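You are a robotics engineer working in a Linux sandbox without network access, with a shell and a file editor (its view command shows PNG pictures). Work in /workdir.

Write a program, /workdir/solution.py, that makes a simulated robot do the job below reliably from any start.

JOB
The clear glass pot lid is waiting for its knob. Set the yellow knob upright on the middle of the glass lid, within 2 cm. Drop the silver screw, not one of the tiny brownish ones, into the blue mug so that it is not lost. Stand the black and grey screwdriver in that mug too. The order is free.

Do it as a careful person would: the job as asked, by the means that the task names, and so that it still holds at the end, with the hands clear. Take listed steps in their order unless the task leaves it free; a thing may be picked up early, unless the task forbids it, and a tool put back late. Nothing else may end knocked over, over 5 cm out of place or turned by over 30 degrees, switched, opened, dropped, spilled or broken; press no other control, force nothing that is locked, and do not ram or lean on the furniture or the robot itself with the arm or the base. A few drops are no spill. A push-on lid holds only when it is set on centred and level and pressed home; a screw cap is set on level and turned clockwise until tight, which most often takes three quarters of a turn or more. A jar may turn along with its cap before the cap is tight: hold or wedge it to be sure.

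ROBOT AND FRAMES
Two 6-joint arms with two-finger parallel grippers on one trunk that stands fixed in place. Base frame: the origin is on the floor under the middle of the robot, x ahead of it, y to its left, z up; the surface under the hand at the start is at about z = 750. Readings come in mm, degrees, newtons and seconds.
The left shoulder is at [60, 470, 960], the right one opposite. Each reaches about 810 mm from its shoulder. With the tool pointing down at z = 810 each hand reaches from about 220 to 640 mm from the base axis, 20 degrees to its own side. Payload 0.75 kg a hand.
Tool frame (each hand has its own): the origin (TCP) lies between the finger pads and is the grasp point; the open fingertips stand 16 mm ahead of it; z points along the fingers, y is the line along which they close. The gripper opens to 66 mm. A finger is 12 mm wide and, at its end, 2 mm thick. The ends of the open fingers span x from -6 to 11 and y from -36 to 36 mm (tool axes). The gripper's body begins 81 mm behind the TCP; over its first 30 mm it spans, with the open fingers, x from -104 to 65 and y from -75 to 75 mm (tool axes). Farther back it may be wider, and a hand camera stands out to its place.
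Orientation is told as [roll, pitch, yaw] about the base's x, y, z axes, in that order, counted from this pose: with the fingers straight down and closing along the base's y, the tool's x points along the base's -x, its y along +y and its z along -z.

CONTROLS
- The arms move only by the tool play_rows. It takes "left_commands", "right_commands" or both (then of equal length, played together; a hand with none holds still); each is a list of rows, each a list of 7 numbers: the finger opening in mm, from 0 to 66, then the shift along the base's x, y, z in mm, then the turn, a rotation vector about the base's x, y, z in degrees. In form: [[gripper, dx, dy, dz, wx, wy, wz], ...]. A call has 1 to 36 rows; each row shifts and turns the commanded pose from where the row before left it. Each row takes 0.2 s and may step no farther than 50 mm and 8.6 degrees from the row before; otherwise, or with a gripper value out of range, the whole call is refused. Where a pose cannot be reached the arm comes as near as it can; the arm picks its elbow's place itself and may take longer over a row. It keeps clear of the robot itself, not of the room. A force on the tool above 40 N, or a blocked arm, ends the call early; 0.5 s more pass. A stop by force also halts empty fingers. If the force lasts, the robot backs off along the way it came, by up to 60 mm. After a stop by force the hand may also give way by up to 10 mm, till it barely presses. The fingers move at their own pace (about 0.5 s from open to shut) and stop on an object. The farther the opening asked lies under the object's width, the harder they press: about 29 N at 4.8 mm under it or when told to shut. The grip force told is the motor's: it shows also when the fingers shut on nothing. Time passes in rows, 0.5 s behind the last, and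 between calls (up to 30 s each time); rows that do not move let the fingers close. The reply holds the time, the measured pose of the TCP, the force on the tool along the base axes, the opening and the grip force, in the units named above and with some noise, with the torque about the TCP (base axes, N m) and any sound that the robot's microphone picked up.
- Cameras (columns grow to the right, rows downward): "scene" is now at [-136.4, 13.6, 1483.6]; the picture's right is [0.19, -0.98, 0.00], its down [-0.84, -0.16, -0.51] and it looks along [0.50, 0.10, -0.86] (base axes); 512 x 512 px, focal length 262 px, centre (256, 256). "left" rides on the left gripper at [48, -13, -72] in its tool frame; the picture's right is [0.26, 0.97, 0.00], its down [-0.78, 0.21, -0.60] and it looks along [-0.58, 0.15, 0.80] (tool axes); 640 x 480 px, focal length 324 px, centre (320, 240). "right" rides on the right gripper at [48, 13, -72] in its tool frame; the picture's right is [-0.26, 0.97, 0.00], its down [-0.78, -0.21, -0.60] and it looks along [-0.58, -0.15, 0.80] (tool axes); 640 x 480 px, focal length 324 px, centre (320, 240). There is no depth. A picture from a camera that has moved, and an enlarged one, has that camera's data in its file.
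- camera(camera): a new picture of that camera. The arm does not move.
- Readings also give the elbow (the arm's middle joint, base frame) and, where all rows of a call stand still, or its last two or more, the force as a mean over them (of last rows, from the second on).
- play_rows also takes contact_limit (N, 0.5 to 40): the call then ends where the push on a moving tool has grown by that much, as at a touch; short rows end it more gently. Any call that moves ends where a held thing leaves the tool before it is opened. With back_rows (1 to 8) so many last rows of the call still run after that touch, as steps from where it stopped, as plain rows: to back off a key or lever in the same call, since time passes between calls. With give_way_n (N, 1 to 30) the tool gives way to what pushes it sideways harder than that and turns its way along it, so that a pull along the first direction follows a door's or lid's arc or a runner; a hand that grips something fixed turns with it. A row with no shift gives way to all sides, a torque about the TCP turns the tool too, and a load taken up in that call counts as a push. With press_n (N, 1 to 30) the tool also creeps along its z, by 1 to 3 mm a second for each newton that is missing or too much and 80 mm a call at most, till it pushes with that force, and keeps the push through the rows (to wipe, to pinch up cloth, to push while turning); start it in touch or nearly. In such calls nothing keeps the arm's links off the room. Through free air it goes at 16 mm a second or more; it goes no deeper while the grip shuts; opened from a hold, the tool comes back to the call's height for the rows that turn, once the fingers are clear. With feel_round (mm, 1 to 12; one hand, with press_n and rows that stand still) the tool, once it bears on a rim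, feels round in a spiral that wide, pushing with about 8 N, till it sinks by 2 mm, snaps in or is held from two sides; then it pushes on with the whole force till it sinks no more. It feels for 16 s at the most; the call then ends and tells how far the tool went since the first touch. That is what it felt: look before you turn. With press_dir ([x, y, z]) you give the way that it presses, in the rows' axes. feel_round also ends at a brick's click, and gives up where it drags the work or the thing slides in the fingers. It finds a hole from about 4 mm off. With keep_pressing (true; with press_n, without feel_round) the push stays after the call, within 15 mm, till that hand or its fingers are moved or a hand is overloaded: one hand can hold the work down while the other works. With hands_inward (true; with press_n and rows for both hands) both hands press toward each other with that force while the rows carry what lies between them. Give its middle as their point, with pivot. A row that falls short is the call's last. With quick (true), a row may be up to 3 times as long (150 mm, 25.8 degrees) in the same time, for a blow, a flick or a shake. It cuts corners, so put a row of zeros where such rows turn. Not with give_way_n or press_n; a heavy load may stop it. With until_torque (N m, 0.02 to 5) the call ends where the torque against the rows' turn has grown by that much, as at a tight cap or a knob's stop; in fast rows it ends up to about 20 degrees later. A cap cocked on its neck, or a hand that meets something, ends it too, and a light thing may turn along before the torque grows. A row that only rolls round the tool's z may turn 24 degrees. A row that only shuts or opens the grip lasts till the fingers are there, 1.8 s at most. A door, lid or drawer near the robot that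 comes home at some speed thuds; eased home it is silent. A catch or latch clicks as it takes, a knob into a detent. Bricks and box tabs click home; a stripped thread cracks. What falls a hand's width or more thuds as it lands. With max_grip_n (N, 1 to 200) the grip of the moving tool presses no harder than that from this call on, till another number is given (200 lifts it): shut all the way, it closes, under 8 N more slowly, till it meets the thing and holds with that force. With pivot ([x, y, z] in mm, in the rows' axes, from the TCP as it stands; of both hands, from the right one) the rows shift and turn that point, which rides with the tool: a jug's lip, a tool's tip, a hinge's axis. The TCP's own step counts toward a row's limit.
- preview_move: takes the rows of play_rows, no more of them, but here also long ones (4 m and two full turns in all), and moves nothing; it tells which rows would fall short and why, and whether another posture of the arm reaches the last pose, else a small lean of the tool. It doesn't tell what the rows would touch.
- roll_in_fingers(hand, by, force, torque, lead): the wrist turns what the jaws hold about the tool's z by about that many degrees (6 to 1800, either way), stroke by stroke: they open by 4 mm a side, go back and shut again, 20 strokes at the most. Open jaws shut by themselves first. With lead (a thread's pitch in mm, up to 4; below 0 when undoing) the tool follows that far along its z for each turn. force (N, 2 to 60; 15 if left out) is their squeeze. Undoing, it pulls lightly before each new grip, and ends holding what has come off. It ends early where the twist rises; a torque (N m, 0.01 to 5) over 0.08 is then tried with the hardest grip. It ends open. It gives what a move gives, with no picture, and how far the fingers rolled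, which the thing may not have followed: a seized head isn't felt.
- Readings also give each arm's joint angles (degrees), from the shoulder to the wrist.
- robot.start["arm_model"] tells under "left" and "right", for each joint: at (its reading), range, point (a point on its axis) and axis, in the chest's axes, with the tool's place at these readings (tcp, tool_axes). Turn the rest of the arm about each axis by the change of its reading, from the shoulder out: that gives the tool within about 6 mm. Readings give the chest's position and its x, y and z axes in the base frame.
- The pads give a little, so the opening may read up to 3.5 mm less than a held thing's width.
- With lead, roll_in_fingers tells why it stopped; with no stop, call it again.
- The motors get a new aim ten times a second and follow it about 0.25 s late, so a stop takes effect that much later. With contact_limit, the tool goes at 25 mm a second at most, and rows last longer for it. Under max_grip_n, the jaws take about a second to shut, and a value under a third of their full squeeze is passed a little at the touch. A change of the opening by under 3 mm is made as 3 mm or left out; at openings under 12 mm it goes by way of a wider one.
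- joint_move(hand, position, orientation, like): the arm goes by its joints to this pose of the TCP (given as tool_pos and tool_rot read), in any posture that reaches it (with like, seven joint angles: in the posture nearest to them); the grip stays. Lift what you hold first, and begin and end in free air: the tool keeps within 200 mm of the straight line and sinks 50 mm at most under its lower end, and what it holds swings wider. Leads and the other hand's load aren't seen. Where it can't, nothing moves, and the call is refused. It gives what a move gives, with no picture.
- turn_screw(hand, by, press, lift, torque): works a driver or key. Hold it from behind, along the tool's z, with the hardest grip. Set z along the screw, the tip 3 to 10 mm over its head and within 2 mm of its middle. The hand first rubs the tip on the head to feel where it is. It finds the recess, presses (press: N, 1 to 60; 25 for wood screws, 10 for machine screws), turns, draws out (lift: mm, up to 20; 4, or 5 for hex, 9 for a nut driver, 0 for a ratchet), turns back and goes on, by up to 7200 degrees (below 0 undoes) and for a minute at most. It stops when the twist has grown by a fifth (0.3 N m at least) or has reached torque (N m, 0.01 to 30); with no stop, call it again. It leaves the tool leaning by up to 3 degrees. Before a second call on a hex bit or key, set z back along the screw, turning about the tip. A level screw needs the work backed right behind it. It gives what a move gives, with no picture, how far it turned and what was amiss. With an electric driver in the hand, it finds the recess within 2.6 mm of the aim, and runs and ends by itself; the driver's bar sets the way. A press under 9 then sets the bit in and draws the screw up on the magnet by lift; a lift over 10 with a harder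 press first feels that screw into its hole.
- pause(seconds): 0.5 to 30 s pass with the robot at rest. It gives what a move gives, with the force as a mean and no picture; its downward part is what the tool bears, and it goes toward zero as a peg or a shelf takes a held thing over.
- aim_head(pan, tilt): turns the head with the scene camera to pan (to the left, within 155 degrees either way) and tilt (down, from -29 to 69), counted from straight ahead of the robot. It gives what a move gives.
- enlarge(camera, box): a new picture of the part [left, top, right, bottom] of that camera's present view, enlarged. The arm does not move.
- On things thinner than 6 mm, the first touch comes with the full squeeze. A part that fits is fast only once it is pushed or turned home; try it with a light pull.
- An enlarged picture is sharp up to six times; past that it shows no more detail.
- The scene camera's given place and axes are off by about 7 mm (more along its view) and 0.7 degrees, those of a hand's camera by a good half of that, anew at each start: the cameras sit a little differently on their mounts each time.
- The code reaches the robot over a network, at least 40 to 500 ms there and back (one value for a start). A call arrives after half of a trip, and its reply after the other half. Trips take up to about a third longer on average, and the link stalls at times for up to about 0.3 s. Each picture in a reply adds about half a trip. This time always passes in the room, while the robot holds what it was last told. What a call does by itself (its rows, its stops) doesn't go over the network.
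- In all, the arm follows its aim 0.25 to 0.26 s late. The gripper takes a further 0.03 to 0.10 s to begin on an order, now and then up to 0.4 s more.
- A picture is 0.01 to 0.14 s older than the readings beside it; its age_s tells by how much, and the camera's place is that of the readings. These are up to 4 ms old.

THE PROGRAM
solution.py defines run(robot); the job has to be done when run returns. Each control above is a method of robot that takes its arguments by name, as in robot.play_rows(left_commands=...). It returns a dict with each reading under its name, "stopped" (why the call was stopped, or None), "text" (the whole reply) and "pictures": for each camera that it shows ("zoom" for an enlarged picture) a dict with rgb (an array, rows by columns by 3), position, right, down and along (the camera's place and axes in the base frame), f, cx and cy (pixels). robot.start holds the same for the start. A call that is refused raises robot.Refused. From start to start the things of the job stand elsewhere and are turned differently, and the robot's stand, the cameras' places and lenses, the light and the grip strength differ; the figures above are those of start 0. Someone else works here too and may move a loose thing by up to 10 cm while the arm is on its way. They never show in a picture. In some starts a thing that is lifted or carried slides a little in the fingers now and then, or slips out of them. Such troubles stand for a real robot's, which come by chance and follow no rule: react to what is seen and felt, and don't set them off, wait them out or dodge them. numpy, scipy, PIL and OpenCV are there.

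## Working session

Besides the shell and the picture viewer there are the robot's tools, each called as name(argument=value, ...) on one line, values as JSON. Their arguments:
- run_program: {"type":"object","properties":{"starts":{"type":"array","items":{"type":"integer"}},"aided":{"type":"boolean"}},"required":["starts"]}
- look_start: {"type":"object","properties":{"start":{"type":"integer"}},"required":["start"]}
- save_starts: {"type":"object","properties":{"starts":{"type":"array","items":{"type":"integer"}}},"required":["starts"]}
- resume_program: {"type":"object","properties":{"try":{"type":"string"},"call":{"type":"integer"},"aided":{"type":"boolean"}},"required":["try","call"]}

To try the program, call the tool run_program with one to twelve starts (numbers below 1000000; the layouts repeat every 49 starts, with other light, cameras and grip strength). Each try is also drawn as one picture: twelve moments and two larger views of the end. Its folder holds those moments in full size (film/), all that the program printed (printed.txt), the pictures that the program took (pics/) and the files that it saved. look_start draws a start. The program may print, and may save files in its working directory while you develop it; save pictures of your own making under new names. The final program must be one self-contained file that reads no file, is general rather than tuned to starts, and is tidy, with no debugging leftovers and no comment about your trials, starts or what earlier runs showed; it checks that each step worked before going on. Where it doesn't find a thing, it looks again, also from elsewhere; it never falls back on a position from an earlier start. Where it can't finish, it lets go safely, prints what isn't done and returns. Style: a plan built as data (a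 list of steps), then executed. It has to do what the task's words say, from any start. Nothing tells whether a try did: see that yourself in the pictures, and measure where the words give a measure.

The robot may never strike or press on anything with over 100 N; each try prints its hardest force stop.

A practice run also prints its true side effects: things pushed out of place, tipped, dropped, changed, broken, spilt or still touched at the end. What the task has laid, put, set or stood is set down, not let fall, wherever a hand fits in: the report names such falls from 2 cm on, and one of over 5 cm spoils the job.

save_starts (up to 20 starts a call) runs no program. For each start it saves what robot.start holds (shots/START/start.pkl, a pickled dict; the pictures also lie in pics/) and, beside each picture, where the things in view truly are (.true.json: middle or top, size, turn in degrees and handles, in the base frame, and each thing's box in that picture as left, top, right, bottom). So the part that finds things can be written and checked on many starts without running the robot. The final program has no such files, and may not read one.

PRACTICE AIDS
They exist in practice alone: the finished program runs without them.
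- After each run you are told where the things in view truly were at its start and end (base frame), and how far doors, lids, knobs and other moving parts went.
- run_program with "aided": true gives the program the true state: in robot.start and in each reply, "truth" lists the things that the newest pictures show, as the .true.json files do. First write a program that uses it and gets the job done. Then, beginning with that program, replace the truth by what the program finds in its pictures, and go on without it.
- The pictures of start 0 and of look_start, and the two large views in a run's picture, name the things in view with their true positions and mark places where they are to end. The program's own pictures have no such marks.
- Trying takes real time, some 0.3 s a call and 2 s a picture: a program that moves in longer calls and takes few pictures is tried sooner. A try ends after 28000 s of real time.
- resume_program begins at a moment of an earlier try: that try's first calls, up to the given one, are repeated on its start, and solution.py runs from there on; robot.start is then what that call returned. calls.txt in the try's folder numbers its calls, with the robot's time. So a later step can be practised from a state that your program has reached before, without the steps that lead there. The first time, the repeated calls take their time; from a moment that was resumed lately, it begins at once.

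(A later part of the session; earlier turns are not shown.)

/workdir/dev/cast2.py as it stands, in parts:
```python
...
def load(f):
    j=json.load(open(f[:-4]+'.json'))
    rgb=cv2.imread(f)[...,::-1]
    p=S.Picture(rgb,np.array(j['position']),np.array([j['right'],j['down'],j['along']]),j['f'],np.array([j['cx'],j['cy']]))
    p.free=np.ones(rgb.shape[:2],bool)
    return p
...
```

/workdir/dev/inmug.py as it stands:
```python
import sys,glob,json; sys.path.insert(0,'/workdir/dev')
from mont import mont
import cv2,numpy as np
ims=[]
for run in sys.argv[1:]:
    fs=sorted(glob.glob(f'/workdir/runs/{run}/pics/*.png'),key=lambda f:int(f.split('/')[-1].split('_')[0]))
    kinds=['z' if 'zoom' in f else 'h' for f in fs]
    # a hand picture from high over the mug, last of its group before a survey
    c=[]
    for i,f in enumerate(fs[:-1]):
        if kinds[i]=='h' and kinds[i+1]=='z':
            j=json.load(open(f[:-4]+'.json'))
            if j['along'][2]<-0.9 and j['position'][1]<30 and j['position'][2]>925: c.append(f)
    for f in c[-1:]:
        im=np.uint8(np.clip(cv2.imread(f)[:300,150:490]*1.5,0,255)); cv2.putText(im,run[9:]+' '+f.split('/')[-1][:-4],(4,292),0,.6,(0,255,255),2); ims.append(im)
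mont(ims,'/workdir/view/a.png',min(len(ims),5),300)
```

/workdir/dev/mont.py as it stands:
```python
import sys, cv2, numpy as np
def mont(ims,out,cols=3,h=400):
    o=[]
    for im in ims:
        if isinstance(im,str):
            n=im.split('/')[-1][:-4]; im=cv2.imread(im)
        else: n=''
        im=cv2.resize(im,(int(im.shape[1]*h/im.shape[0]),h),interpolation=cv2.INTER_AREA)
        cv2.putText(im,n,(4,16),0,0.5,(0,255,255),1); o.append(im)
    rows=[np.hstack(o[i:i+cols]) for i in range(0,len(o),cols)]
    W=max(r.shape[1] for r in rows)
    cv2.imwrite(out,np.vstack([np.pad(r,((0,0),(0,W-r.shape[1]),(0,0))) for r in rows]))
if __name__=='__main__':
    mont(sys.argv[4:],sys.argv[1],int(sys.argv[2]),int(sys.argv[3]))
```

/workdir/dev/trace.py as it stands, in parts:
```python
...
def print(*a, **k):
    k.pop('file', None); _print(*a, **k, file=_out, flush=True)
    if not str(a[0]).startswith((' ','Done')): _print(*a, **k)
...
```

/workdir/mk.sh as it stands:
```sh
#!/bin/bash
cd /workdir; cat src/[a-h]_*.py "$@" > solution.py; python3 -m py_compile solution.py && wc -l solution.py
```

run_program(starts=[3001,3002,3003,3004,3005,3006,3007,3008,3009,3010,3011,3012])

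```text
start 3001: the program ran to its end; ended at 535 s after 350 calls; force stops 0; side effects: none; picture: runs/058_start3001/film.png
truly, at the start (base frame, mm): lid knob middle [278.0, 237.0, 762.0], turned -136.0 degrees; glass lid middle [541.0, 224.0, 761.0], turned 85.0 degrees; silver screw middle [404.0, 12.0, 757.0], turned -169.0 degrees; mug middle [468.0, -196.0, 797.0], turned -157.0 degrees; cross-head screwdriver middle [350.0, -102.0, 762.0], turned 0.0 degrees; round base cover middle [641.0, -8.0, 848.0], turned -90.0 degrees; black screw middle [641.0, -8.0, 844.0], turned -90.0 degrees; electric pot middle [610.0, -9.0, 802.0], turned -90.0 degrees; pot switch middle [670.0, 73.0, 826.0], turned to -12.0 degrees (shut -12.0, open 12.0)
truly, at the end (base frame, mm): lid knob middle [537.0, 225.0, 783.0], turned -33.0 degrees; glass lid middle [541.0, 224.0, 761.0], turned 85.0 degrees; mug middle [468.0, -196.0, 797.0], turned -157.0 degrees; cross-head screwdriver middle [495.0, -161.0, 864.0], turned -39.0 degrees; power bank middle [516.0, 579.0, 762.0], turned -85.0 degrees; microfibre cloth middle [596.0, -430.0, 772.0], its own corners [[626.0, -342.0, 753.0], [708.0, -510.0, 757.0], [566.0, -511.0, 759.0], [538.0, -350.0, 753.0]], 38% lying open; click pen middle [622.0, 480.0, 758.0], turned -104.0 degrees
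truly, parts that move: pot switch turns from -12 (shut) to 12 (open) degrees: -12 at the start, -12 to -12 on the way, -12 at the end; power bank button slides from 0 (shut) to 1 (open) mm: -0 at the start, -0 to -0 on the way, -0 at the end; cook lever slides from 0 (shut) to 12 (open) mm: -0 at the start, -0 to -0 on the way, -0 at the end; rice cooker lid turns from 0 (shut) to 93 (open) degrees: -0 at the start, -0 to -0 on the way, -0 at the end; lid latch turns from 0 (shut) to 60 (open) degrees: -0 at the start, -0 to -0 on the way, -0 at the end
Setback: the knob is not where it was.
Setback: the screwdriver and the mug are not both in view.
Setback: the right arm was stopped: stopped in row 7 (right hand): the held thing left the tool; the commanded pose is now the measured one.
Setback: the load slipped out of the fingers.
Setback: the right arm was stopped: stopped in row 6 (right hand): the held thing left the tool; the commanded pose is now the measured one.
Setback: the load slipped out of the fingers.
Done: the knob stands on the middle of the lid
Done: the silver screw is in the mug
Done: the screwdriver stands in the mug

start 3002: the program ran to its end; ended at 402 s after 291 calls; force stops 0; side effects: none; picture: runs/058_start3002/film.png
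truly, at the start (base frame, mm): lid knob middle [216.0, 297.0, 762.0], turned -62.0 degrees; glass lid middle [508.0, 198.0, 761.0], turned -1.0 degrees; silver screw middle [260.0, 118.0, 757.0], turned -110.0 degrees; mug middle [445.0, -178.0, 797.0], turned 139.0 degrees; cross-head screwdriver middle [300.0, -102.0, 762.0], turned 0.0 degrees; round base cover middle [591.0, -8.0, 848.0], turned -90.0 degrees; electric pot middle [560.0, -9.0, 802.0], turned -90.0 degrees
truly, at the end (base frame, mm): lid knob middle [510.0, 202.0, 783.0], turned 149.0 degrees; glass lid middle [508.0, 198.0, 761.0], turned -1.0 degrees; silver screw middle [467.0, -191.0, 760.0], turned 116.0 degrees; mug middle [447.0, -178.0, 797.0], turned 138.0 degrees; cross-head screwdriver middle [466.0, -161.0, 867.0], turned -44.0 degrees; power bank middle [466.0, 579.0, 762.0], turned -85.0 degrees; microfibre cloth middle [546.0, -430.0, 772.0], its own corners [[576.0, -342.0, 753.0], [658.0, -510.0, 757.0], [516.0, -511.0, 759.0], [488.0, -350.0, 753.0]], 38% lying open; click pen middle [572.0, 480.0, 758.0], turned -104.0 degrees
truly, parts that move: power bank button slides from 0 (shut) to 1 (open) mm: -0 at the start, -0 to -0 on the way, -0 at the end; pen button slides from 0 (shut) to 5 (open) mm: -0 at the start, -0 to -0 on the way, -0 at the end; pot switch turns from -12 (shut) to 12 (open) degrees: -12 at the start, -12 to -12 on the way, -12 at the end; cook lever slides from 0 (shut) to 12 (open) mm: -0 at the start, -0 to -0 on the way, -0 at the end; lid latch turns from 0 (shut) to 60 (open) degrees: -0 at the start, -0 to -0 on the way, -0 at the end; rice cooker lid turns from 0 (shut) to 93 (open) degrees: -0 at the start, -0 to -0 on the way, -0 at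 the end
Done: the knob stands on the middle of the lid
Done: the silver screw is in the mug
Done: the screwdriver stands in the mug

start 3003: the program ran to its end; ended at 458 s after 309 calls; force stops 0; side effects: none; picture: runs/058_start3003/film.png
truly, at the start (base frame, mm): lid knob middle [217.0, 359.0, 762.0], turned -51.0 degrees; glass lid middle [518.0, 210.0, 761.0], turned 160.0 degrees; silver screw middle [392.0, 150.0, 757.0], turned -14.0 degrees; mug middle [443.0, -189.0, 797.0], turned 25.0 degrees; cross-head screwdriver middle [300.0, -102.0, 762.0], turned 0.0 degrees; round base cover middle [591.0, -8.0, 848.0], turned -90.0 degrees; electric pot middle [560.0, -9.0, 802.0], turned -90.0 degrees; pot switch middle [620.0, 73.0, 826.0], turned to -12.0 degrees (shut -12.0, open 12.0)
truly, at the end (base frame, mm): lid knob middle [528.0, 205.0, 783.0], turned 152.0 degrees; glass lid middle [518.0, 210.0, 761.0], turned 160.0 degrees; silver screw middle [425.0, -191.0, 760.0], turned -99.0 degrees; mug middle [443.0, -189.0, 797.0], turned 25.0 degrees; cross-head screwdriver middle [433.0, -166.0, 866.0], turned -4.0 degrees; power bank middle [466.0, 579.0, 762.0], turned -85.0 degrees; microfibre cloth middle [546.0, -430.0, 772.0], its own corners [[576.0, -342.0, 753.0], [658.0, -510.0, 757.0], [516.0, -511.0, 759.0], [488.0, -350.0, 753.0]], 38% lying open; click pen middle [572.0, 480.0, 758.0], turned -104.0 degrees
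truly, parts that move: pot switch turns from -12 (shut) to 12 (open) degrees: -12 at the start, -12 to -12 on the way, -12 at the end; power bank button slides from 0 (shut) to 1 (open) mm: -0 at the start, -0 to -0 on the way, -0 at the end; pen button slides from 0 (shut) to 5 (open) mm: -0 at the start, -0 to -0 on the way, -0 at the end; lid latch turns from 0 (shut) to 60 (open) degrees: -0 at the start, -0 to -0 on the way, -0 at the end; cook lever slides from 0 (shut) to 12 (open) mm: -0 at the start, -0 to -0 on the way, -0 at the end
Done: the knob stands on the middle of the lid
Done: the silver screw is in the mug
Done: the screwdriver stands in the mug

start 3004: the program ran to its end; ended at 324 s after 239 calls; force stops 0; side effects: none; picture: runs/058_start3004/film.png
truly, at the start (base frame, mm): lid knob middle [235.0, 397.0, 762.0], turned -48.0 degrees; glass lid middle [561.0, 244.0, 761.0], turned 21.0 degrees; silver screw middle [407.0, -17.0, 757.0], turned 64.0 degrees; mug middle [463.0, -187.0, 797.0], turned -28.0 degrees; cross-head screwdriver middle [300.0, -102.0, 762.0], turned 0.0 degrees; round base cover middle [591.0, -8.0, 848.0], turned -90.0 degrees; black screw middle [591.0, -8.0, 844.0], turned -90.0 degrees; electric pot middle [560.0, -9.0, 802.0], turned -90.0 degrees; pot switch middle [620.0, 73.0, 826.0], turned to -12.0 degrees (shut -12.0, open 12.0); lid latch middle [763.0, -159.0, 922.0], turned to -0.0 degrees (shut 0.0, open 60.0)
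truly, at the end (base frame, mm): lid knob middle [561.0, 245.0, 783.0], turned 148.0 degrees; glass lid middle [561.0, 244.0, 761.0], turned 21.0 degrees; mug middle [462.0, -188.0, 797.0], turned -25.0 degrees; cross-head screwdriver middle [467.0, -159.0, 865.0], turned -44.0 degrees; power bank middle [466.0, 580.0, 762.0], turned -85.0 degrees; microfibre cloth middle [546.0, -430.0, 772.0], its own corners [[576.0, -342.0, 753.0], [658.0, -510.0, 757.0], [516.0, -510.0, 759.0], [488.0, -350.0, 753.0]], 38% lying open; click pen middle [572.0, 480.0, 758.0], turned -104.0 degrees
truly, parts that move: pot switch turns from -12 (shut) to 12 (open) degrees: -12 at the start, -12 to -12 on the way, -12 at the end; lid latch turns from 0 (shut) to 60 (open) degrees: -0 at the start, -0 to -0 on the way, -0 at the end; power bank button slides from 0 (shut) to 1 (open) mm: -0 at the start, -0 to -0 on the way, -0 at the end; pen button slides from 0 (shut) to 5 (open) mm: -0 at the start, -0 to -0 on the way, -0 at the end; rice cooker lid turns from 0 (shut) to 93 (open) degrees: -0 at the start, -0 to -0 on the way, -0 at the end; cook lever slides from 0 (shut) to 12 (open) mm: -0 at the start, -0 to -0 on the way, -0 at the end
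Done: the knob stands on the middle of the lid
Done: the silver screw is in the mug
Done: the screwdriver stands in the mug

start 3005: the program ran to its end; ended at 560 s after 394 calls; force stops 0; side effects: none; picture: runs/058_start3005/film.png
truly, at the start (base frame, mm): lid knob middle [289.0, 471.0, 762.0], turned 10.0 degrees; glass lid middle [428.0, 295.0, 761.0], turned -16.0 degrees; silver screw middle [378.0, 171.0, 757.0], turned -168.0 degrees; mug middle [479.0, -122.0, 797.0], turned 151.0 degrees; cross-head screwdriver middle [350.0, -52.0, 762.0], turned 0.0 degrees; round base cover middle [641.0, 42.0, 848.0], turned -90.0 degrees; electric pot middle [610.0, 41.0, 802.0], turned -90.0 degrees
truly, at the end (base frame, mm): lid knob middle [434.0, 291.0, 783.0], turned -32.0 degrees; glass lid middle [428.0, 295.0, 761.0], turned -16.0 degrees; silver screw middle [494.0, -129.0, 760.0], turned 151.0 degrees; mug middle [480.0, -122.0, 797.0], turned 150.0 degrees; cross-head screwdriver middle [515.0, -132.0, 869.0], turned 7.0 degrees; power bank middle [516.0, 629.0, 762.0], turned -85.0 degrees; microfibre cloth middle [596.0, -380.0, 772.0], its own corners [[626.0, -292.0, 753.0], [708.0, -460.0, 757.0], [566.0, -461.0, 759.0], [538.0, -300.0, 753.0]], 38% lying open; click pen middle [622.0, 530.0, 758.0], turned -104.0 degrees
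truly, parts that move: power bank button slides from 0 (shut) to 1 (open) mm: -0 at the start, -0 to -0 on the way, -0 at the end; pen button slides from 0 (shut) to 5 (open) mm: -0 at the start, -0 to -0 on the way, -0 at the end; pot switch turns from -12 (shut) to 12 (open) degrees: -12 at the start, -12 to -12 on the way, -12 at the end; lid latch turns from 0 (shut) to 60 (open) degrees: -0 at the start, -0 to -0 on the way, -0 at the end; rice cooker lid turns from 0 (shut) to 93 (open) degrees: -0 at the start, -0 to -0 on the way, -0 at the end; cook lever slides from 0 (shut) to 12 (open) mm: -0 at the start, -0 to -0 on the way, -0 at the end
Setback: the screwdriver and the mug are not both in view.
Setback: something is in the right arm's way.
Done: the knob stands on the middle of the lid
Done: the silver screw is in the mug
Done: the screwdriver stands in the mug

start 3006: the program ran to its end; ended at 384 s after 284 calls; force stops 0; side effects: none; picture: runs/058_start3006/film.png
truly, at the start (base frame, mm): lid knob middle [308.0, 375.0, 762.0], turned -10.0 degrees; glass lid middle [683.0, 260.0, 761.0], turned -91.0 degrees; mug middle [558.0, -168.0, 797.0], turned -75.0 degrees; cross-head screwdriver middle [400.0, -52.0, 762.0], turned 0.0 degrees
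truly, at the end (base frame, mm): lid knob middle [671.0, 263.0, 783.0], turned 165.0 degrees; glass lid middle [683.0, 260.0, 761.0], turned -91.0 degrees; silver screw middle [561.0, -154.0, 760.0], turned -177.0 degrees; mug middle [558.0, -168.0, 797.0], turned -75.0 degrees; cross-head screwdriver middle [545.0, -153.0, 869.0], turned -19.0 degrees; power bank middle [566.0, 629.0, 762.0], turned -85.0 degrees
truly, parts that move: power bank button slides from 0 (shut) to 1 (open) mm: -0 at the start, -0 to -0 on the way, -0 at the end; lid latch turns from 0 (shut) to 60 (open) degrees: -0 at the start, -0 to -0 on the way, -0 at the end; cook lever slides from 0 (shut) to 12 (open) mm: -0 at the start, -0 to -0 on the way, -0 at the end; rice cooker lid turns from 0 (shut) to 93 (open) degrees: -0 at the start, -0 to -0 on the way, -0 at the end
Done: the knob stands on the middle of the lid
Done: the silver screw is in the mug
Done: the screwdriver stands in the mug

start 3007: the program ran to its end; ended at 323 s after 267 calls; force stops 0; side effects: none; picture: runs/058_start3007/film.png
truly, at the start (base frame, mm): lid knob middle [349.0, 200.0, 762.0], turned 61.0 degrees; glass lid middle [534.0, 212.0, 761.0], turned -98.0 degrees; silver screw middle [425.0, 47.0, 757.0], turned 111.0 degrees; mug middle [426.0, -195.0, 797.0], turned -167.0 degrees; cross-head screwdriver middle [300.0, -102.0, 762.0], turned 0.0 degrees; round base cover middle [591.0, -8.0, 848.0], turned -90.0 degrees; black screw middle [591.0, -8.0, 844.0], turned -90.0 degrees; electric pot middle [560.0, -9.0, 802.0], turned -90.0 degrees; pot switch middle [620.0, 73.0, 826.0], turned to -12.0 degrees (shut -12.0, open 12.0); lid latch middle [763.0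, -159.0, 922.0], turned to -0.0 degrees (shut 0.0, open 60.0)
truly, at the end (base frame, mm): lid knob middle [536.0, 214.0, 783.0], turned 148.0 degrees; glass lid middle [534.0, 212.0, 761.0], turned -98.0 degrees; silver screw middle [462.0, -173.0, 760.0], turned 84.0 degrees; mug middle [426.0, -195.0, 797.0], turned -167.0 degrees; cross-head screwdriver middle [449.0, -162.0, 868.0], turned -6.0 degrees; power bank middle [466.0, 580.0, 762.0], turned -85.0 degrees; microfibre cloth middle [546.0, -430.0, 772.0], its own corners [[576.0, -342.0, 753.0], [658.0, -510.0, 757.0], [516.0, -510.0, 759.0], [488.0, -350.0, 753.0]], 38% lying open; click pen middle [572.0, 480.0, 758.0], turned -104.0 degrees
truly, parts that move: pot switch turns from -12 (shut) to 12 (open) degrees: -12 at the start, -12 to -12 on the way, -12 at the end; lid latch turns from 0 (shut) to 60 (open) degrees: -0 at the start, -0 to -0 on the way, -0 at the end; power bank button slides from 0 (shut) to 1 (open) mm: -0 at the start, -0 to -0 on the way, -0 at the end; pen button slides from 0 (shut) to 5 (open) mm: -0 at the start, -0 to -0 on the way, -0 at the end; cook lever slides from 0 (shut) to 12 (open) mm: -0 at the start, -0 to -0 on the way, -0 at the end; rice cooker lid turns from 0 (shut) to 93 (open) degrees: -0 at the start, -0 to -0 on the way, -0 at the end
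Done: the knob stands on the middle of the lid
Done: the silver screw is in the mug
Done: the screwdriver stands in the mug

start 3008: the program ran to its end; ended at 399 s after 332 calls; force stops 0; side effects: none; picture: runs/058_start3008/film.png
truly, at the start (base frame, mm): lid knob middle [391.0, 382.0, 762.0], turned -132.0 degrees; glass lid middle [612.0, 138.0, 761.0], turned 85.0 degrees; silver screw middle [407.0, 114.0, 757.0], turned 22.0 degrees; mug middle [462.0, -227.0, 797.0], turned -104.0 degrees; cross-head screwdriver middle [350.0, -152.0, 762.0], turned 0.0 degrees; round base cover middle [641.0, -58.0, 848.0], turned -90.0 degrees; black screw middle [641.0, -58.0, 844.0], turned -90.0 degrees; electric pot middle [610.0, -59.0, 802.0], turned -90.0 degrees
truly, at the end (base frame, mm): lid knob middle [614.0, 137.0, 783.0], turned 147.0 degrees; glass lid middle [612.0, 138.0, 761.0], turned 85.0 degrees; silver screw middle [471.0, -211.0, 760.0], turned -40.0 degrees; mug middle [462.0, -227.0, 797.0], turned -104.0 degrees; cross-head screwdriver middle [451.0, -216.0, 869.0], turned -61.0 degrees; power bank middle [516.0, 530.0, 762.0], turned -85.0 degrees; microfibre cloth middle [596.0, -480.0, 772.0], its own corners [[626.0, -392.0, 753.0], [708.0, -560.0, 757.0], [566.0, -560.0, 759.0], [538.0, -400.0, 753.0]], 38% lying open; click pen middle [622.0, 430.0, 758.0], turned -104.0 degrees
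truly, parts that move: power bank button slides from 0 (shut) to 1 (open) mm: -0 at the start, -0 to -0 on the way, -0 at the end; pot switch turns from -12 (shut) to 12 (open) degrees: -12 at the start, -12 to -12 on the way, -12 at the end; lid latch turns from 0 (shut) to 60 (open) degrees: -0 at the start, -0 to -0 on the way, -0 at the end; cook lever slides from 0 (shut) to 12 (open) mm: -0 at the start, -0 to -0 on the way, -0 at the end
Setback: the screw is not where it was.
Done: the knob stands on the middle of the lid
Done: the silver screw is in the mug
Done: the screwdriver stands in the mug

start 3009: the program ran to its end; ended at 280 s after 227 calls; force stops 0; side effects: none; picture: runs/058_start3009/film.png
truly, at the start (base frame, mm): lid knob middle [380.0, 315.0, 762.0], turned 164.0 degrees; glass lid middle [528.0, 125.0, 761.0], turned -179.0 degrees; silver screw middle [397.0, -82.0, 757.0], turned -99.0 degrees; mug middle [460.0, -158.0, 797.0], turned -90.0 degrees; cross-head screwdriver middle [350.0, -152.0, 762.0], turned 0.0 degrees; round base cover middle [641.0, -58.0, 848.0], turned -90.0 degrees; pot switch middle [670.0, 23.0, 826.0], turned to -12.0 degrees (shut -12.0, open 12.0); electric pot middle [610.0, -59.0, 802.0], turned -90.0 degrees
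truly, at the end (base frame, mm): lid knob middle [533.0, 122.0, 783.0], turned 147.0 degrees; glass lid middle [528.0, 125.0, 761.0], turned -179.0 degrees; mug middle [460.0, -158.0, 797.0], turned -90.0 degrees; cross-head screwdriver middle [463.0, -148.0, 869.0], turned 3.0 degrees; power bank middle [516.0, 529.0, 762.0], turned -85.0 degrees; microfibre cloth middle [596.0, -480.0, 772.0], its own corners [[626.0, -392.0, 753.0], [708.0, -560.0, 757.0], [566.0, -561.0, 759.0], [538.0, -400.0, 753.0]], 38% lying open; click pen middle [622.0, 430.0, 758.0], turned -104.0 degrees
truly, parts that move: pot switch turns from -12 (shut) to 12 (open) degrees: -12 at the start, -12 to -12 on the way, -12 at the end; power bank button slides from 0 (shut) to 1 (open) mm: -0 at the start, -0 to -0 on the way, -0 at the end; cook lever slides from 0 (shut) to 12 (open) mm: -0 at the start, -0 to -0 on the way, -0 at the end; lid latch turns from 0 (shut) to 60 (open) degrees: -0 at the start, -0 to -0 on the way, -0 at the end
Setback: the knob is not where it was.
Done: the knob stands on the middle of the lid
Done: the silver screw is in the mug
Done: the screwdriver stands in the mug

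start 3010: the program ran to its end; ended at 375 s after 285 calls; force stops 0; side effects: none; picture: runs/058_start3010/film.png
truly, at the start (base frame, mm): lid knob middle [327.0, 269.0, 762.0], turned -105.0 degrees; glass lid middle [536.0, 204.0, 761.0], turned -169.0 degrees; silver screw middle [350.0, 101.0, 757.0], turned -80.0 degrees; mug middle [448.0, -169.0, 797.0], turned -20.0 degrees; cross-head screwdriver middle [350.0, -102.0, 762.0], turned 0.0 degrees; round base cover middle [641.0, -8.0, 848.0], turned -90.0 degrees; black screw middle [641.0, -8.0, 844.0], turned -90.0 degrees; electric pot middle [610.0, -9.0, 802.0], turned -90.0 degrees; pot switch middle [670.0, 73.0, 826.0], turned to -12.0 degrees (shut -12.0, open 12.0)
truly, at the end (base frame, mm): lid knob middle [536.0, 207.0, 783.0], turned -29.0 degrees; glass lid middle [536.0, 204.0, 761.0], turned -169.0 degrees; silver screw middle [440.0, -171.0, 760.0], turned -45.0 degrees; mug middle [448.0, -169.0, 797.0], turned -20.0 degrees; cross-head screwdriver middle [424.0, -168.0, 869.0], turned -48.0 degrees; power bank middle [516.0, 579.0, 762.0], turned -85.0 degrees; microfibre cloth middle [596.0, -430.0, 772.0], its own corners [[626.0, -342.0, 753.0], [708.0, -510.0, 757.0], [566.0, -511.0, 759.0], [538.0, -350.0, 753.0]], 38% lying open; click pen middle [622.0, 480.0, 758.0], turned -104.0 degrees
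truly, parts that move: pot switch turns from -12 (shut) to 12 (open) degrees: -12 at the start, -12 to -12 on the way, -12 at the end; power bank button slides from 0 (shut) to 1 (open) mm: -0 at the start, -0 to -0 on the way, -0 at the end; lid latch turns from 0 (shut) to 60 (open) degrees: -0 at the start, -0 to -0 on the way, -0 at the end
Done: the knob stands on the middle of the lid
Done: the silver screw is in the mug
Done: the screwdriver stands in the mug

start 3011: the program ran to its end; ended at 382 s after 302 calls; force stops 0; side effects: none; picture: runs/058_start3011/film.png
truly, at the start (base frame, mm): lid knob middle [434.0, 387.0, 762.0], turned -101.0 degrees; glass lid middle [490.0, 232.0, 761.0], turned 34.0 degrees; mug middle [442.0, -228.0, 797.0], turned -63.0 degrees; cross-head screwdriver middle [350.0, -102.0, 762.0], turned 0.0 degrees; round base cover middle [641.0, -8.0, 848.0], turned -90.0 degrees; black screw middle [641.0, -8.0, 844.0], turned -90.0 degrees; electric pot middle [610.0, -9.0, 802.0], turned -90.0 degrees
truly, at the end (base frame, mm): lid knob middle [484.0, 229.0, 783.0], turned -32.0 degrees; glass lid middle [490.0, 232.0, 761.0], turned 34.0 degrees; silver screw middle [431.0, -206.0, 760.0], turned -99.0 degrees; mug middle [442.0, -228.0, 797.0], turned -63.0 degrees; cross-head screwdriver middle [441.0, -216.0, 869.0], turned -3.0 degrees; power bank middle [516.0, 579.0, 762.0], turned -85.0 degrees; microfibre cloth middle [596.0, -430.0, 772.0], its own corners [[626.0, -342.0, 753.0], [708.0, -510.0, 757.0], [566.0, -511.0, 759.0], [538.0, -350.0, 753.0]], 38% lying open; click pen middle [622.0, 480.0, 758.0], turned -104.0 degrees
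truly, parts that move: power bank button slides from 0 (shut) to 1 (open) mm: -0 at the start, -0 to -0 on the way, -0 at the end; pot switch turns from -12 (shut) to 12 (open) degrees: -12 at the start, -12 to -12 on the way, -12 at the end
Setback: the right arm was stopped: stopped in row 5 (right hand): the held thing left the tool; the commanded pose is now the measured one.
Setback: the load slipped out of the fingers.
Done: the knob stands on the middle of the lid
Done: the silver screw is in the mug
Done: the screwdriver stands in the mug

start 3012: the program ran to its end; ended at 287 s after 226 calls; force stops 0; side effects: none; picture: runs/058_start3012/film.png
truly, at the start (base frame, mm): lid knob middle [375.0, 182.0, 762.0], turned -45.0 degrees; glass lid middle [551.0, 217.0, 761.0], turned -34.0 degrees; silver screw middle [412.0, 47.0, 757.0], turned -39.0 degrees; mug middle [460.0, -108.0, 797.0], turned -90.0 degrees; cross-head screwdriver middle [350.0, -102.0, 762.0], turned 0.0 degrees; round base cover middle [641.0, -8.0, 848.0], turned -90.0 degrees; black screw middle [641.0, -8.0, 844.0], turned -90.0 degrees; pot switch middle [670.0, 73.0, 826.0], turned to -12.0 degrees (shut -12.0, open 12.0); electric pot middle [610.0, -9.0, 802.0], turned -90.0 degrees
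truly, at the end (base frame, mm): lid knob middle [553.0, 214.0, 783.0], turned -30.0 degrees; glass lid middle [551.0, 217.0, 761.0], turned -34.0 degrees; mug middle [460.0, -108.0, 797.0], turned -90.0 degrees; cross-head screwdriver middle [471.0, -93.0, 869.0], turned 5.0 degrees; power bank middle [516.0, 579.0, 762.0], turned -85.0 degrees; microfibre cloth middle [596.0, -430.0, 772.0], its own corners [[626.0, -342.0, 753.0], [708.0, -510.0, 757.0], [566.0, -511.0, 759.0], [538.0, -350.0, 753.0]], 38% lying open; click pen middle [622.0, 480.0, 758.0], turned -104.0 degrees
truly, parts that move: pot switch turns from -12 (shut) to 12 (open) degrees: -12 at the start, -12 to -12 on the way, -12 at the end; power bank button slides from 0 (shut) to 1 (open) mm: -0 at the start, -0 to -0 on the way, -0 at the end; cook lever slides from 0 (shut) to 12 (open) mm: -0 at the start, -0 to -0 on the way, -0 at the end; lid latch turns from 0 (shut) to 60 (open) degrees: -0 at the start, -0 to -0 on the way, -0 at the end
Done: the knob stands on the middle of the lid
Done: the silver screw is in the mug
Done: the screwdriver stands in the mug
```

```bash
cd /workdir && python3 dev/inmug.py 057_start2989 058_start3001 058_start3004 058_start3007 058_start3009 058_start3012; cp view/a.png view/b.png; python3 - <<'EOF'
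import sys,glob,json; sys.path.insert(0,'/workdir/dev')
from mont import mont
import cv2,numpy as np
ims=[]
for run in ['057_start2991','058_start3001','058_start3005']:
    fs=sorted(glob.glob(f'/workdir/runs/{run}/pics/*.png'),key=lambda f:int(f.split('/')[-1].split('_')[0]))
    num=lambda f:int(f.split('/')[-1].split('_')[0])
    groups=[]
    for i,f in enumerate(fs):
        if 'zoom' in f:
            if groups and 'zoom' in fs[i-1] and num(f)-num(fs[i-1])<=2 and json.load(open(f[:-4]+'.json'))!=json.load(open(groups[-1][0][:-4]+'.json')): groups[-1].append(f)
            else: groups.append([f])
    print(run,[(num(g[0]),len(g)) for g in groups])
    for g in groups:
        if len(g)<6:
            for f in g:
                im=np.uint8(np.clip(cv2.imread(f)*1.5,0,255)); cv2.putText(im,run[9:]+' '+str(num(f)),(4,500),0,1,(0,255,255),2); ims.append(im)
mont(ims[:15],'/workdir/view/a.png',5,330)
EOF
```

```text
057_start2991 [(29, 6), (90, 6), (165, 6), (232, 6), (243, 6), (277, 1), (298, 6), (331, 1), (334, 1), (354, 6)]
058_start3001 [(29, 6), (49, 6), (113, 6), (188, 6), (200, 6), (233, 1), (253, 6), (288, 6), (324, 6), (361, 1), (365, 1), (388, 6)]
058_start3005 [(29, 6), (98, 6), (199, 6), (262, 6), (275, 6), (310, 1), (327, 6), (360, 2), (384, 6), (415, 1), (418, 2), (436, 6)]
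```

View /workdir/view/b.png

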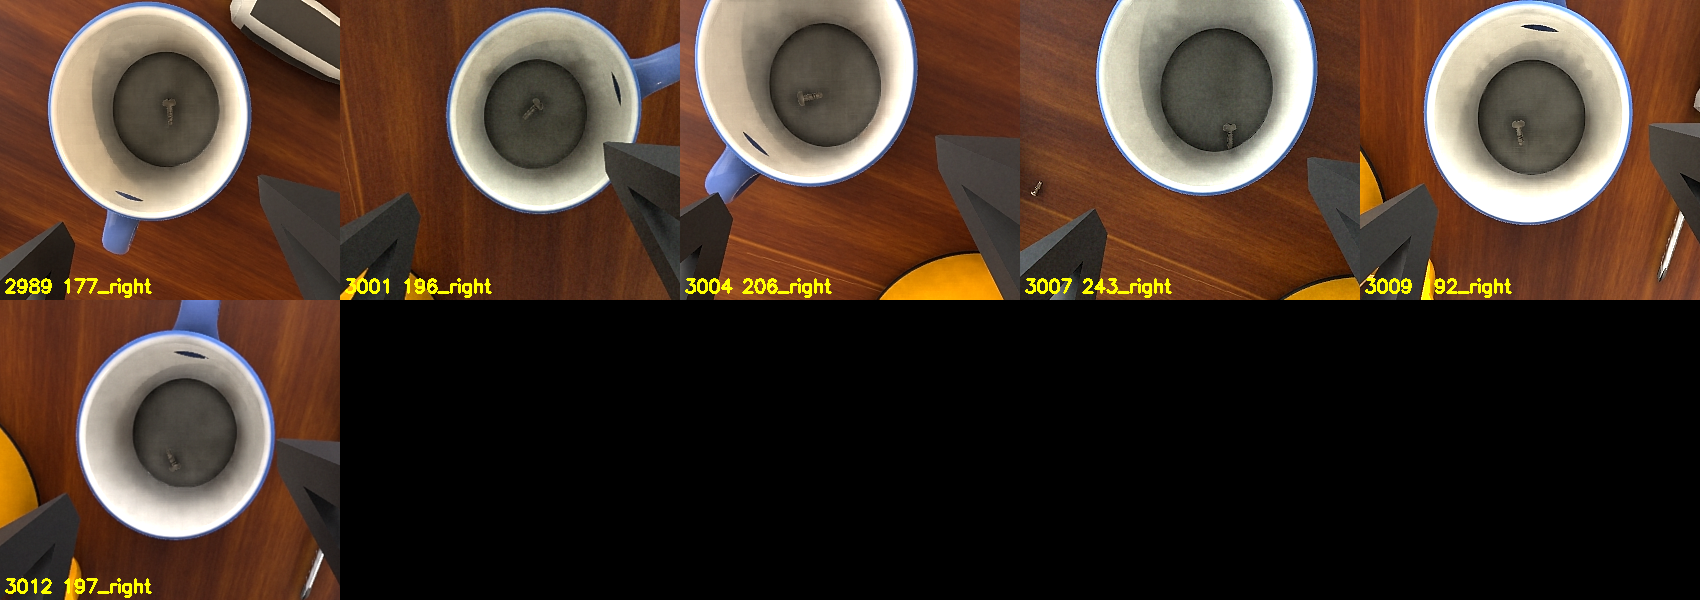

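View /workdir/view/a.png

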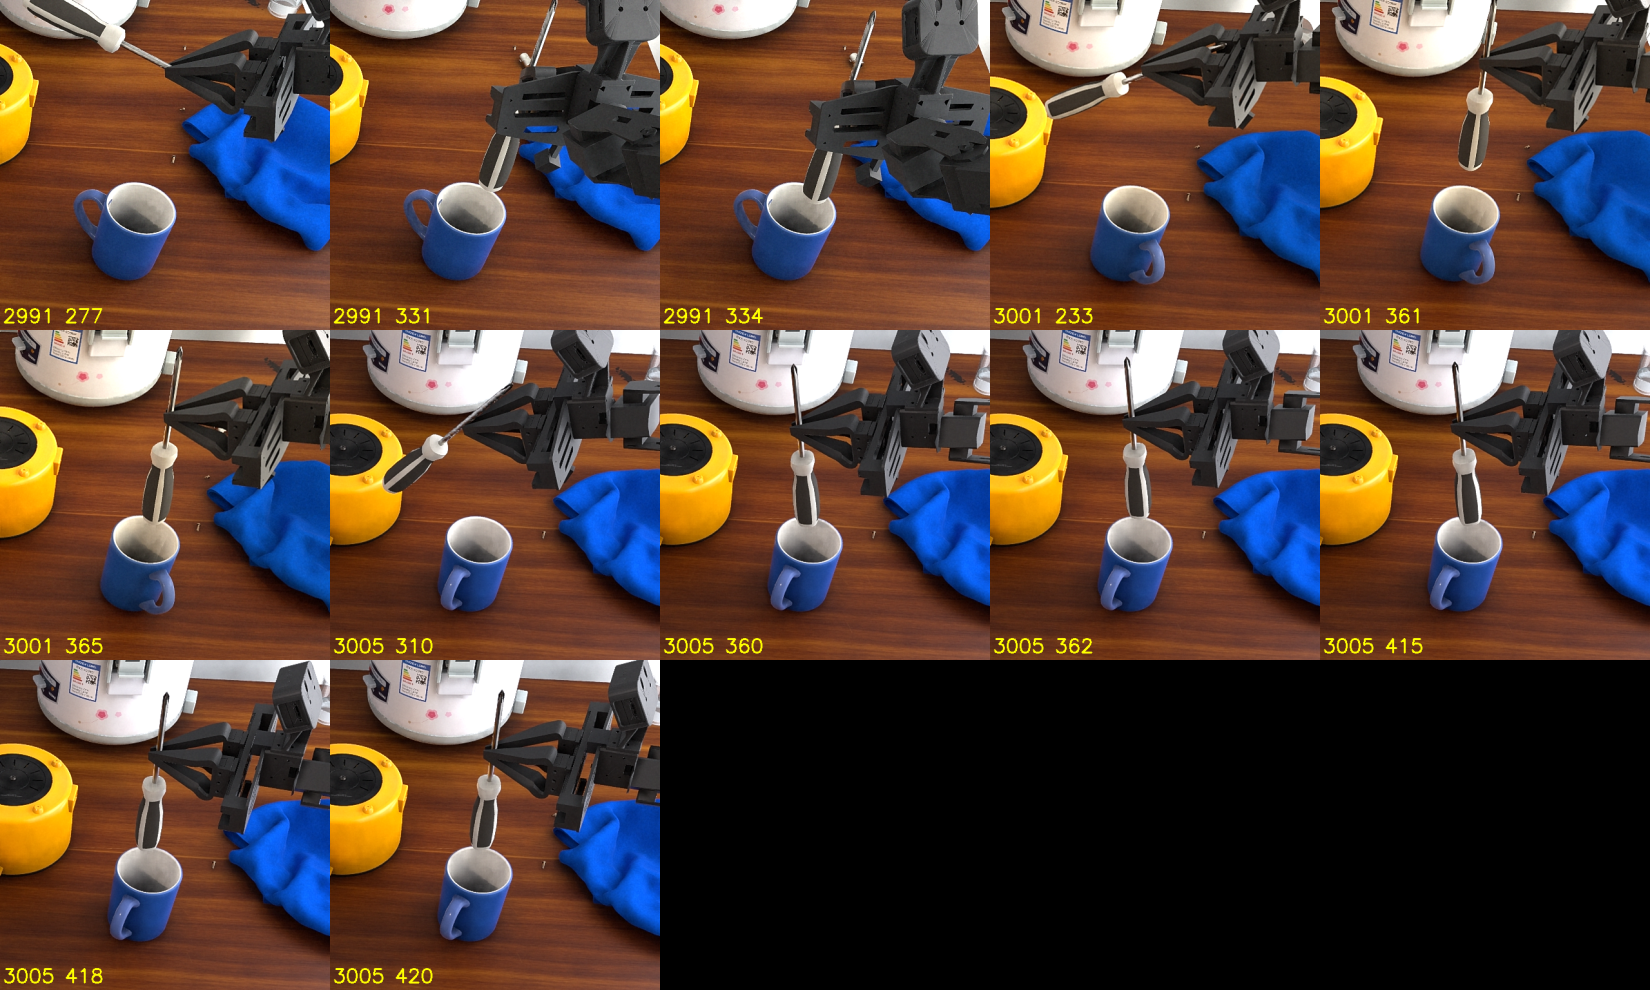

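```bash
cd /workdir && ./mk.sh dev/trace.py
```

```text
1494 solution.py
```

run_program(starts=[3005,3001,2991], aided=true)

```text
start 3005: the program ran to its end; ended at 424 s after 318 calls; force stops 0; side effects: none; picture: runs/059_start3005/film.png
truly, at the start (base frame, mm): lid knob middle [289.0, 471.0, 762.0], turned 10.0 degrees; glass lid middle [428.0, 295.0, 761.0], turned -16.0 degrees; silver screw middle [378.0, 171.0, 757.0], turned -168.0 degrees; mug middle [479.0, -122.0, 797.0], turned 151.0 degrees; cross-head screwdriver middle [350.0, -52.0, 762.0], turned 0.0 degrees; round base cover middle [641.0, 42.0, 848.0], turned -90.0 degrees; electric pot middle [610.0, 41.0, 802.0], turned -90.0 degrees
truly, at the end (base frame, mm): lid knob middle [430.0, 293.0, 783.0], turned 148.0 degrees; glass lid middle [428.0, 295.0, 761.0], turned -16.0 degrees; silver screw middle [492.0, -130.0, 760.0], turned -95.0 degrees; mug middle [480.0, -122.0, 797.0], turned 151.0 degrees; cross-head screwdriver middle [515.0, -129.0, 869.0], turned 4.0 degrees; power bank middle [516.0, 629.0, 762.0], turned -85.0 degrees; microfibre cloth middle [596.0, -380.0, 772.0], its own corners [[626.0, -292.0, 753.0], [708.0, -460.0, 757.0], [566.0, -461.0, 759.0], [538.0, -300.0, 753.0]], 38% lying open; click pen middle [622.0, 530.0, 758.0], turned -104.0 degrees
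truly, parts that move: power bank button slides from 0 (shut) to 1 (open) mm: -0 at the start, -0 to -0 on the way, -0 at the end; pen button slides from 0 (shut) to 5 (open) mm: -0 at the start, -0 to -0 on the way, -0 at the end; pot switch turns from -12 (shut) to 12 (open) degrees: -12 at the start, -12 to -12 on the way, -12 at the end; lid latch turns from 0 (shut) to 60 (open) degrees: -0 at the start, -0 to -0 on the way, -0 at the end; rice cooker lid turns from 0 (shut) to 93 (open) degrees: -0 at the start, -0 to -0 on the way, -0 at the end; cook lever slides from 0 (shut) to 12 (open) mm: -0 at the start, -0 to -0 on the way, -0 at the end
Setback: the knob is not where it was.

start 3001: the program ran to its end; ended at 417 s after 271 calls; force stops 0; side effects: none; picture: runs/059_start3001/film.png
truly, at the start (base frame, mm): lid knob middle [278.0, 237.0, 762.0], turned -136.0 degrees; glass lid middle [541.0, 224.0, 761.0], turned 85.0 degrees; silver screw middle [404.0, 12.0, 757.0], turned -169.0 degrees; mug middle [468.0, -196.0, 797.0], turned -157.0 degrees; cross-head screwdriver middle [350.0, -102.0, 762.0], turned 0.0 degrees; round base cover middle [641.0, -8.0, 848.0], turned -90.0 degrees; black screw middle [641.0, -8.0, 844.0], turned -90.0 degrees; electric pot middle [610.0, -9.0, 802.0], turned -90.0 degrees; pot switch middle [670.0, 73.0, 826.0], turned to -12.0 degrees (shut -12.0, open 12.0)
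truly, at the end (base frame, mm): lid knob middle [543.0, 221.0, 783.0], turned 147.0 degrees; glass lid middle [541.0, 224.0, 761.0], turned 85.0 degrees; mug middle [469.0, -196.0, 797.0], turned -157.0 degrees; cross-head screwdriver middle [504.0, -163.0, 871.0], turned -52.0 degrees; power bank middle [516.0, 579.0, 762.0], turned -85.0 degrees; microfibre cloth middle [596.0, -430.0, 772.0], its own corners [[626.0, -342.0, 753.0], [708.0, -510.0, 757.0], [566.0, -511.0, 759.0], [538.0, -350.0, 753.0]], 38% lying open; click pen middle [622.0, 480.0, 758.0], turned -104.0 degrees
truly, parts that move: pot switch turns from -12 (shut) to 12 (open) degrees: -12 at the start, -12 to -12 on the way, -12 at the end; power bank button slides from 0 (shut) to 1 (open) mm: -0 at the start, -0 to -0 on the way, -0 at the end; cook lever slides from 0 (shut) to 12 (open) mm: -0 at the start, -0 to -0 on the way, -0 at the end; rice cooker lid turns from 0 (shut) to 93 (open) degrees: -0 at the start, -0 to -0 on the way, -0 at the end; lid latch turns from 0 (shut) to 60 (open) degrees: -0 at the start, -0 to -0 on the way, -0 at the end
Setback: the screwdriver and the mug are not both in view.

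start 2991: the program ran to its end; ended at 487 s after 325 calls; force stops 0; side effects: none; picture: runs/059_start2991/film.png
truly, at the start (base frame, mm): lid knob middle [332.0, 211.0, 762.0], turned 159.0 degrees; glass lid middle [587.0, 182.0, 761.0], turned -1.0 degrees; mug middle [439.0, -190.0, 797.0], turned 60.0 degrees; cross-head screwdriver middle [350.0, -102.0, 762.0], turned 0.0 degrees; round base cover middle [641.0, -8.0, 848.0], turned -90.0 degrees; black screw middle [641.0, -8.0, 844.0], turned -90.0 degrees; electric pot middle [610.0, -9.0, 802.0], turned -90.0 degrees
truly, at the end (base frame, mm): lid knob middle [589.0, 177.0, 783.0], turned 157.0 degrees; glass lid middle [587.0, 182.0, 761.0], turned -1.0 degrees; silver screw middle [438.0, -213.0, 760.0], turned 107.0 degrees; mug middle [439.0, -191.0, 797.0], turned 62.0 degrees; cross-head screwdriver middle [418.0, -178.0, 870.0], turned -68.0 degrees; power bank middle [516.0, 580.0, 762.0], turned -85.0 degrees; microfibre cloth middle [596.0, -430.0, 772.0], its own corners [[626.0, -342.0, 753.0], [708.0, -510.0, 757.0], [566.0, -510.0, 759.0], [538.0, -350.0, 753.0]], 38% lying open; click pen middle [622.0, 480.0, 758.0], turned -104.0 degrees
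truly, parts that move: power bank button slides from 0 (shut) to 1 (open) mm: -0 at the start, -0 to -0 on the way, -0 at the end; pot switch turns from -12 (shut) to 12 (open) degrees: -12 at the start, -12 to -12 on the way, -12 at the end; pen button slides from 0 (shut) to 5 (open) mm: -0 at the start, -0 to -0 on the way, -0 at the end; cook lever slides from 0 (shut) to 12 (open) mm: -0 at the start, -0 to -0 on the way, -0 at the end; lid latch turns from 0 (shut) to 60 (open) degrees: -0 at the start, -0 to -0 on the way, -0 at the end
Setback: the knob is not where it was.
```

```bash
cd /workdir && ./mk.sh; for s in 3005 3001 2991; do d=$(ls -d runs/*_start$s | tail -1); echo "== $s"; sed -n '/speck/,$p' $d/trace.txt | grep -E "true cross|grip right|Setback|held|MISS|stopped|ound|true mug|upright" | cut -c1-118 | sed 's/cross-head //; s/^ *//' | head -48; done
```

```text
1421 solution.py
== 3005
[287] grip right 0 -> 4.4 at [343.  -23.3 768.8]
[289] true screwdriver [348.0, -53.0, 787.0] yaw 0.0 tilt 87
[290] true screwdriver [340.0, -63.0, 982.0] yaw -2.0 tilt 87
upright yaw 67 az 37
[291] true screwdriver [503.0, -101.0, 975.0] yaw 0.0 tilt 166
[292] find_held_driver [ 502.6  -86.3 1017.7] ax [0.1 0.3 1. ] s0.57 v1.00
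[293] true screwdriver [512.0, -117.0, 972.0] yaw 1.0 tilt 173
[295] find_held_driver [ 509.6 -109.7 1015.1] ax [0.  0.1 1. ] s0.61 v1.00
[296] true screwdriver [512.0, -123.0, 972.0] yaw 1.0 tilt 173
[297] find_held_driver [ 510.3 -115.6 1016. ] ax [0.  0.1 1. ] s0.59 v1.00
[298] true screwdriver [509.0, -124.0, 924.0] yaw 2.0 tilt 174
[299] true screwdriver [508.0, -123.0, 880.0] yaw 2.0 tilt 174
[301] true screwdriver [508.0, -123.0, 876.0] yaw 2.0 tilt 174
[302] true screwdriver [508.0, -123.0, 872.0] yaw 2.0 tilt 174
[309] true screwdriver [515.0, -129.0, 869.0] yaw 4.0 tilt 180
[309] grip right 36 -> 35.5 at [ 522.8 -144.6  918. ]
== 3001
[190] grip right 0 -> 5.0 at [352.2 -65.4 765.9]
[192] true screwdriver [351.0, -103.0, 778.0] yaw -3.0 tilt 99
[193] true screwdriver [348.0, -98.0, 959.0] yaw -18.0 tilt 143
upright yaw 62 az 32
[194] true screwdriver [523.0, -155.0, 999.0] yaw -41.0 tilt 131
[195] find_held_driver None
Setback: the screwdriver and the mug are not both in view.
[196] grip right 0 -> 5.0 at [ 509.5 -174.1 1025.1]
[197] true screwdriver [349.0, -99.0, 957.0] yaw -17.0 tilt 142
[198] true screwdriver [351.0, -100.0, 785.0] yaw -6.0 tilt 103
[199] true screwdriver [352.0, -102.0, 772.0] yaw -3.0 tilt 95
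[204] true screwdriver [352.0, -103.0, 764.0] yaw 0.0 tilt 90
[210] grip right 25 -> 24.9 at [354.4 -63.  766.6]
[239] grip right 0 -> 4.7 at [354.  -61.5 766.2]
[241] true screwdriver [354.0, -101.0, 780.0] yaw -1.0 tilt 92
[242] true screwdriver [351.0, -106.0, 977.0] yaw -1.0 tilt 92
upright yaw 62 az 32
[243] true screwdriver [513.0, -171.0, 989.0] yaw -46.0 tilt 177
[244] find_held_driver [ 529.3 -169.3 1018.3] ax [0.  0.1 1. ] s0.63 v1.00
[245] true screwdriver [488.0, -187.0, 988.0] yaw -46.0 tilt 177
[246] find_held_driver [ 505.3 -186.1 1016.9] ax [0. 0. 1.] s0.66 v1.00
[247] true screwdriver [484.0, -188.0, 944.0] yaw -47.0 tilt 177
[248] true screwdriver [486.0, -188.0, 896.0] yaw -47.0 tilt 177
[251] true screwdriver [485.0, -188.0, 891.0] yaw -47.0 tilt 177
[253] true screwdriver [484.0, -188.0, 885.0] yaw -47.0 tilt 177
[256] true screwdriver [486.0, -187.0, 878.0] yaw -48.0 tilt 177
[262] true screwdriver [504.0, -163.0, 871.0] yaw -52.0 tilt 162
[262] grip right 36 -> 35.9 at [ 481.1 -188.5  914.1]
== 2991
[287] true screwdriver [354.0, -102.0, 762.0] yaw -1.0 tilt 88
[287] grip right 0 -> 4.6 at [358.2 -66.2 764.7]
[289] true screwdriver [353.0, -103.0, 783.0] yaw -1.0 tilt 89
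[290] true screwdriver [351.0, -110.0, 978.0] yaw 1.0 tilt 89
upright yaw 65 az 35
[291] true screwdriver [444.0, -202.0, 1005.0] yaw -45.0 tilt 173
[292] find_held_driver [ 452.  -205.7 1018.6] ax [0.  0.1 1. ] s0.71 v1.00
[293] true screwdriver [419.0, -196.0, 1007.0] yaw -45.0 tilt 173
[294] true screwdriver [420.0, -196.0, 1002.0] yaw -45.0 tilt 173
[295] find_held_driver [ 424.9 -198.6 1016. ] ax [0.  0.1 1. ] s0.70 v1.00
[296] true screwdriver [426.0, -199.0, 955.0] yaw -46.0 tilt 172
[297] true screwdriver [433.0, -200.0, 909.0] yaw -47.0 tilt 173
[298] true screwdriver [430.0, -199.0, 907.0] yaw -47.0 tilt 173
[299] true screwdriver [430.0, -199.0, 904.0] yaw -47.0 tilt 173
[301] true screwdriver [430.0, -200.0, 898.0] yaw -47.0 tilt 172
[303] true screwdriver [430.0, -199.0, 895.0] yaw -47.0 tilt 172
[305] true screwdriver [430.0, -200.0, 891.0] yaw -47.0 tilt 173
[306] true screwdriver [430.0, -201.0, 887.0] yaw -47.0 tilt 172
[309] true screwdriver [432.0, -201.0, 881.0] yaw -48.0 tilt 173
[310] true screwdriver [431.0, -201.0, 877.0] yaw -48.0 tilt 172
[316] true screwdriver [418.0, -178.0, 870.0] yaw -68.0 tilt 163
[316] grip right 36 -> 35.8 at [ 415.4 -192.   899.3]
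```

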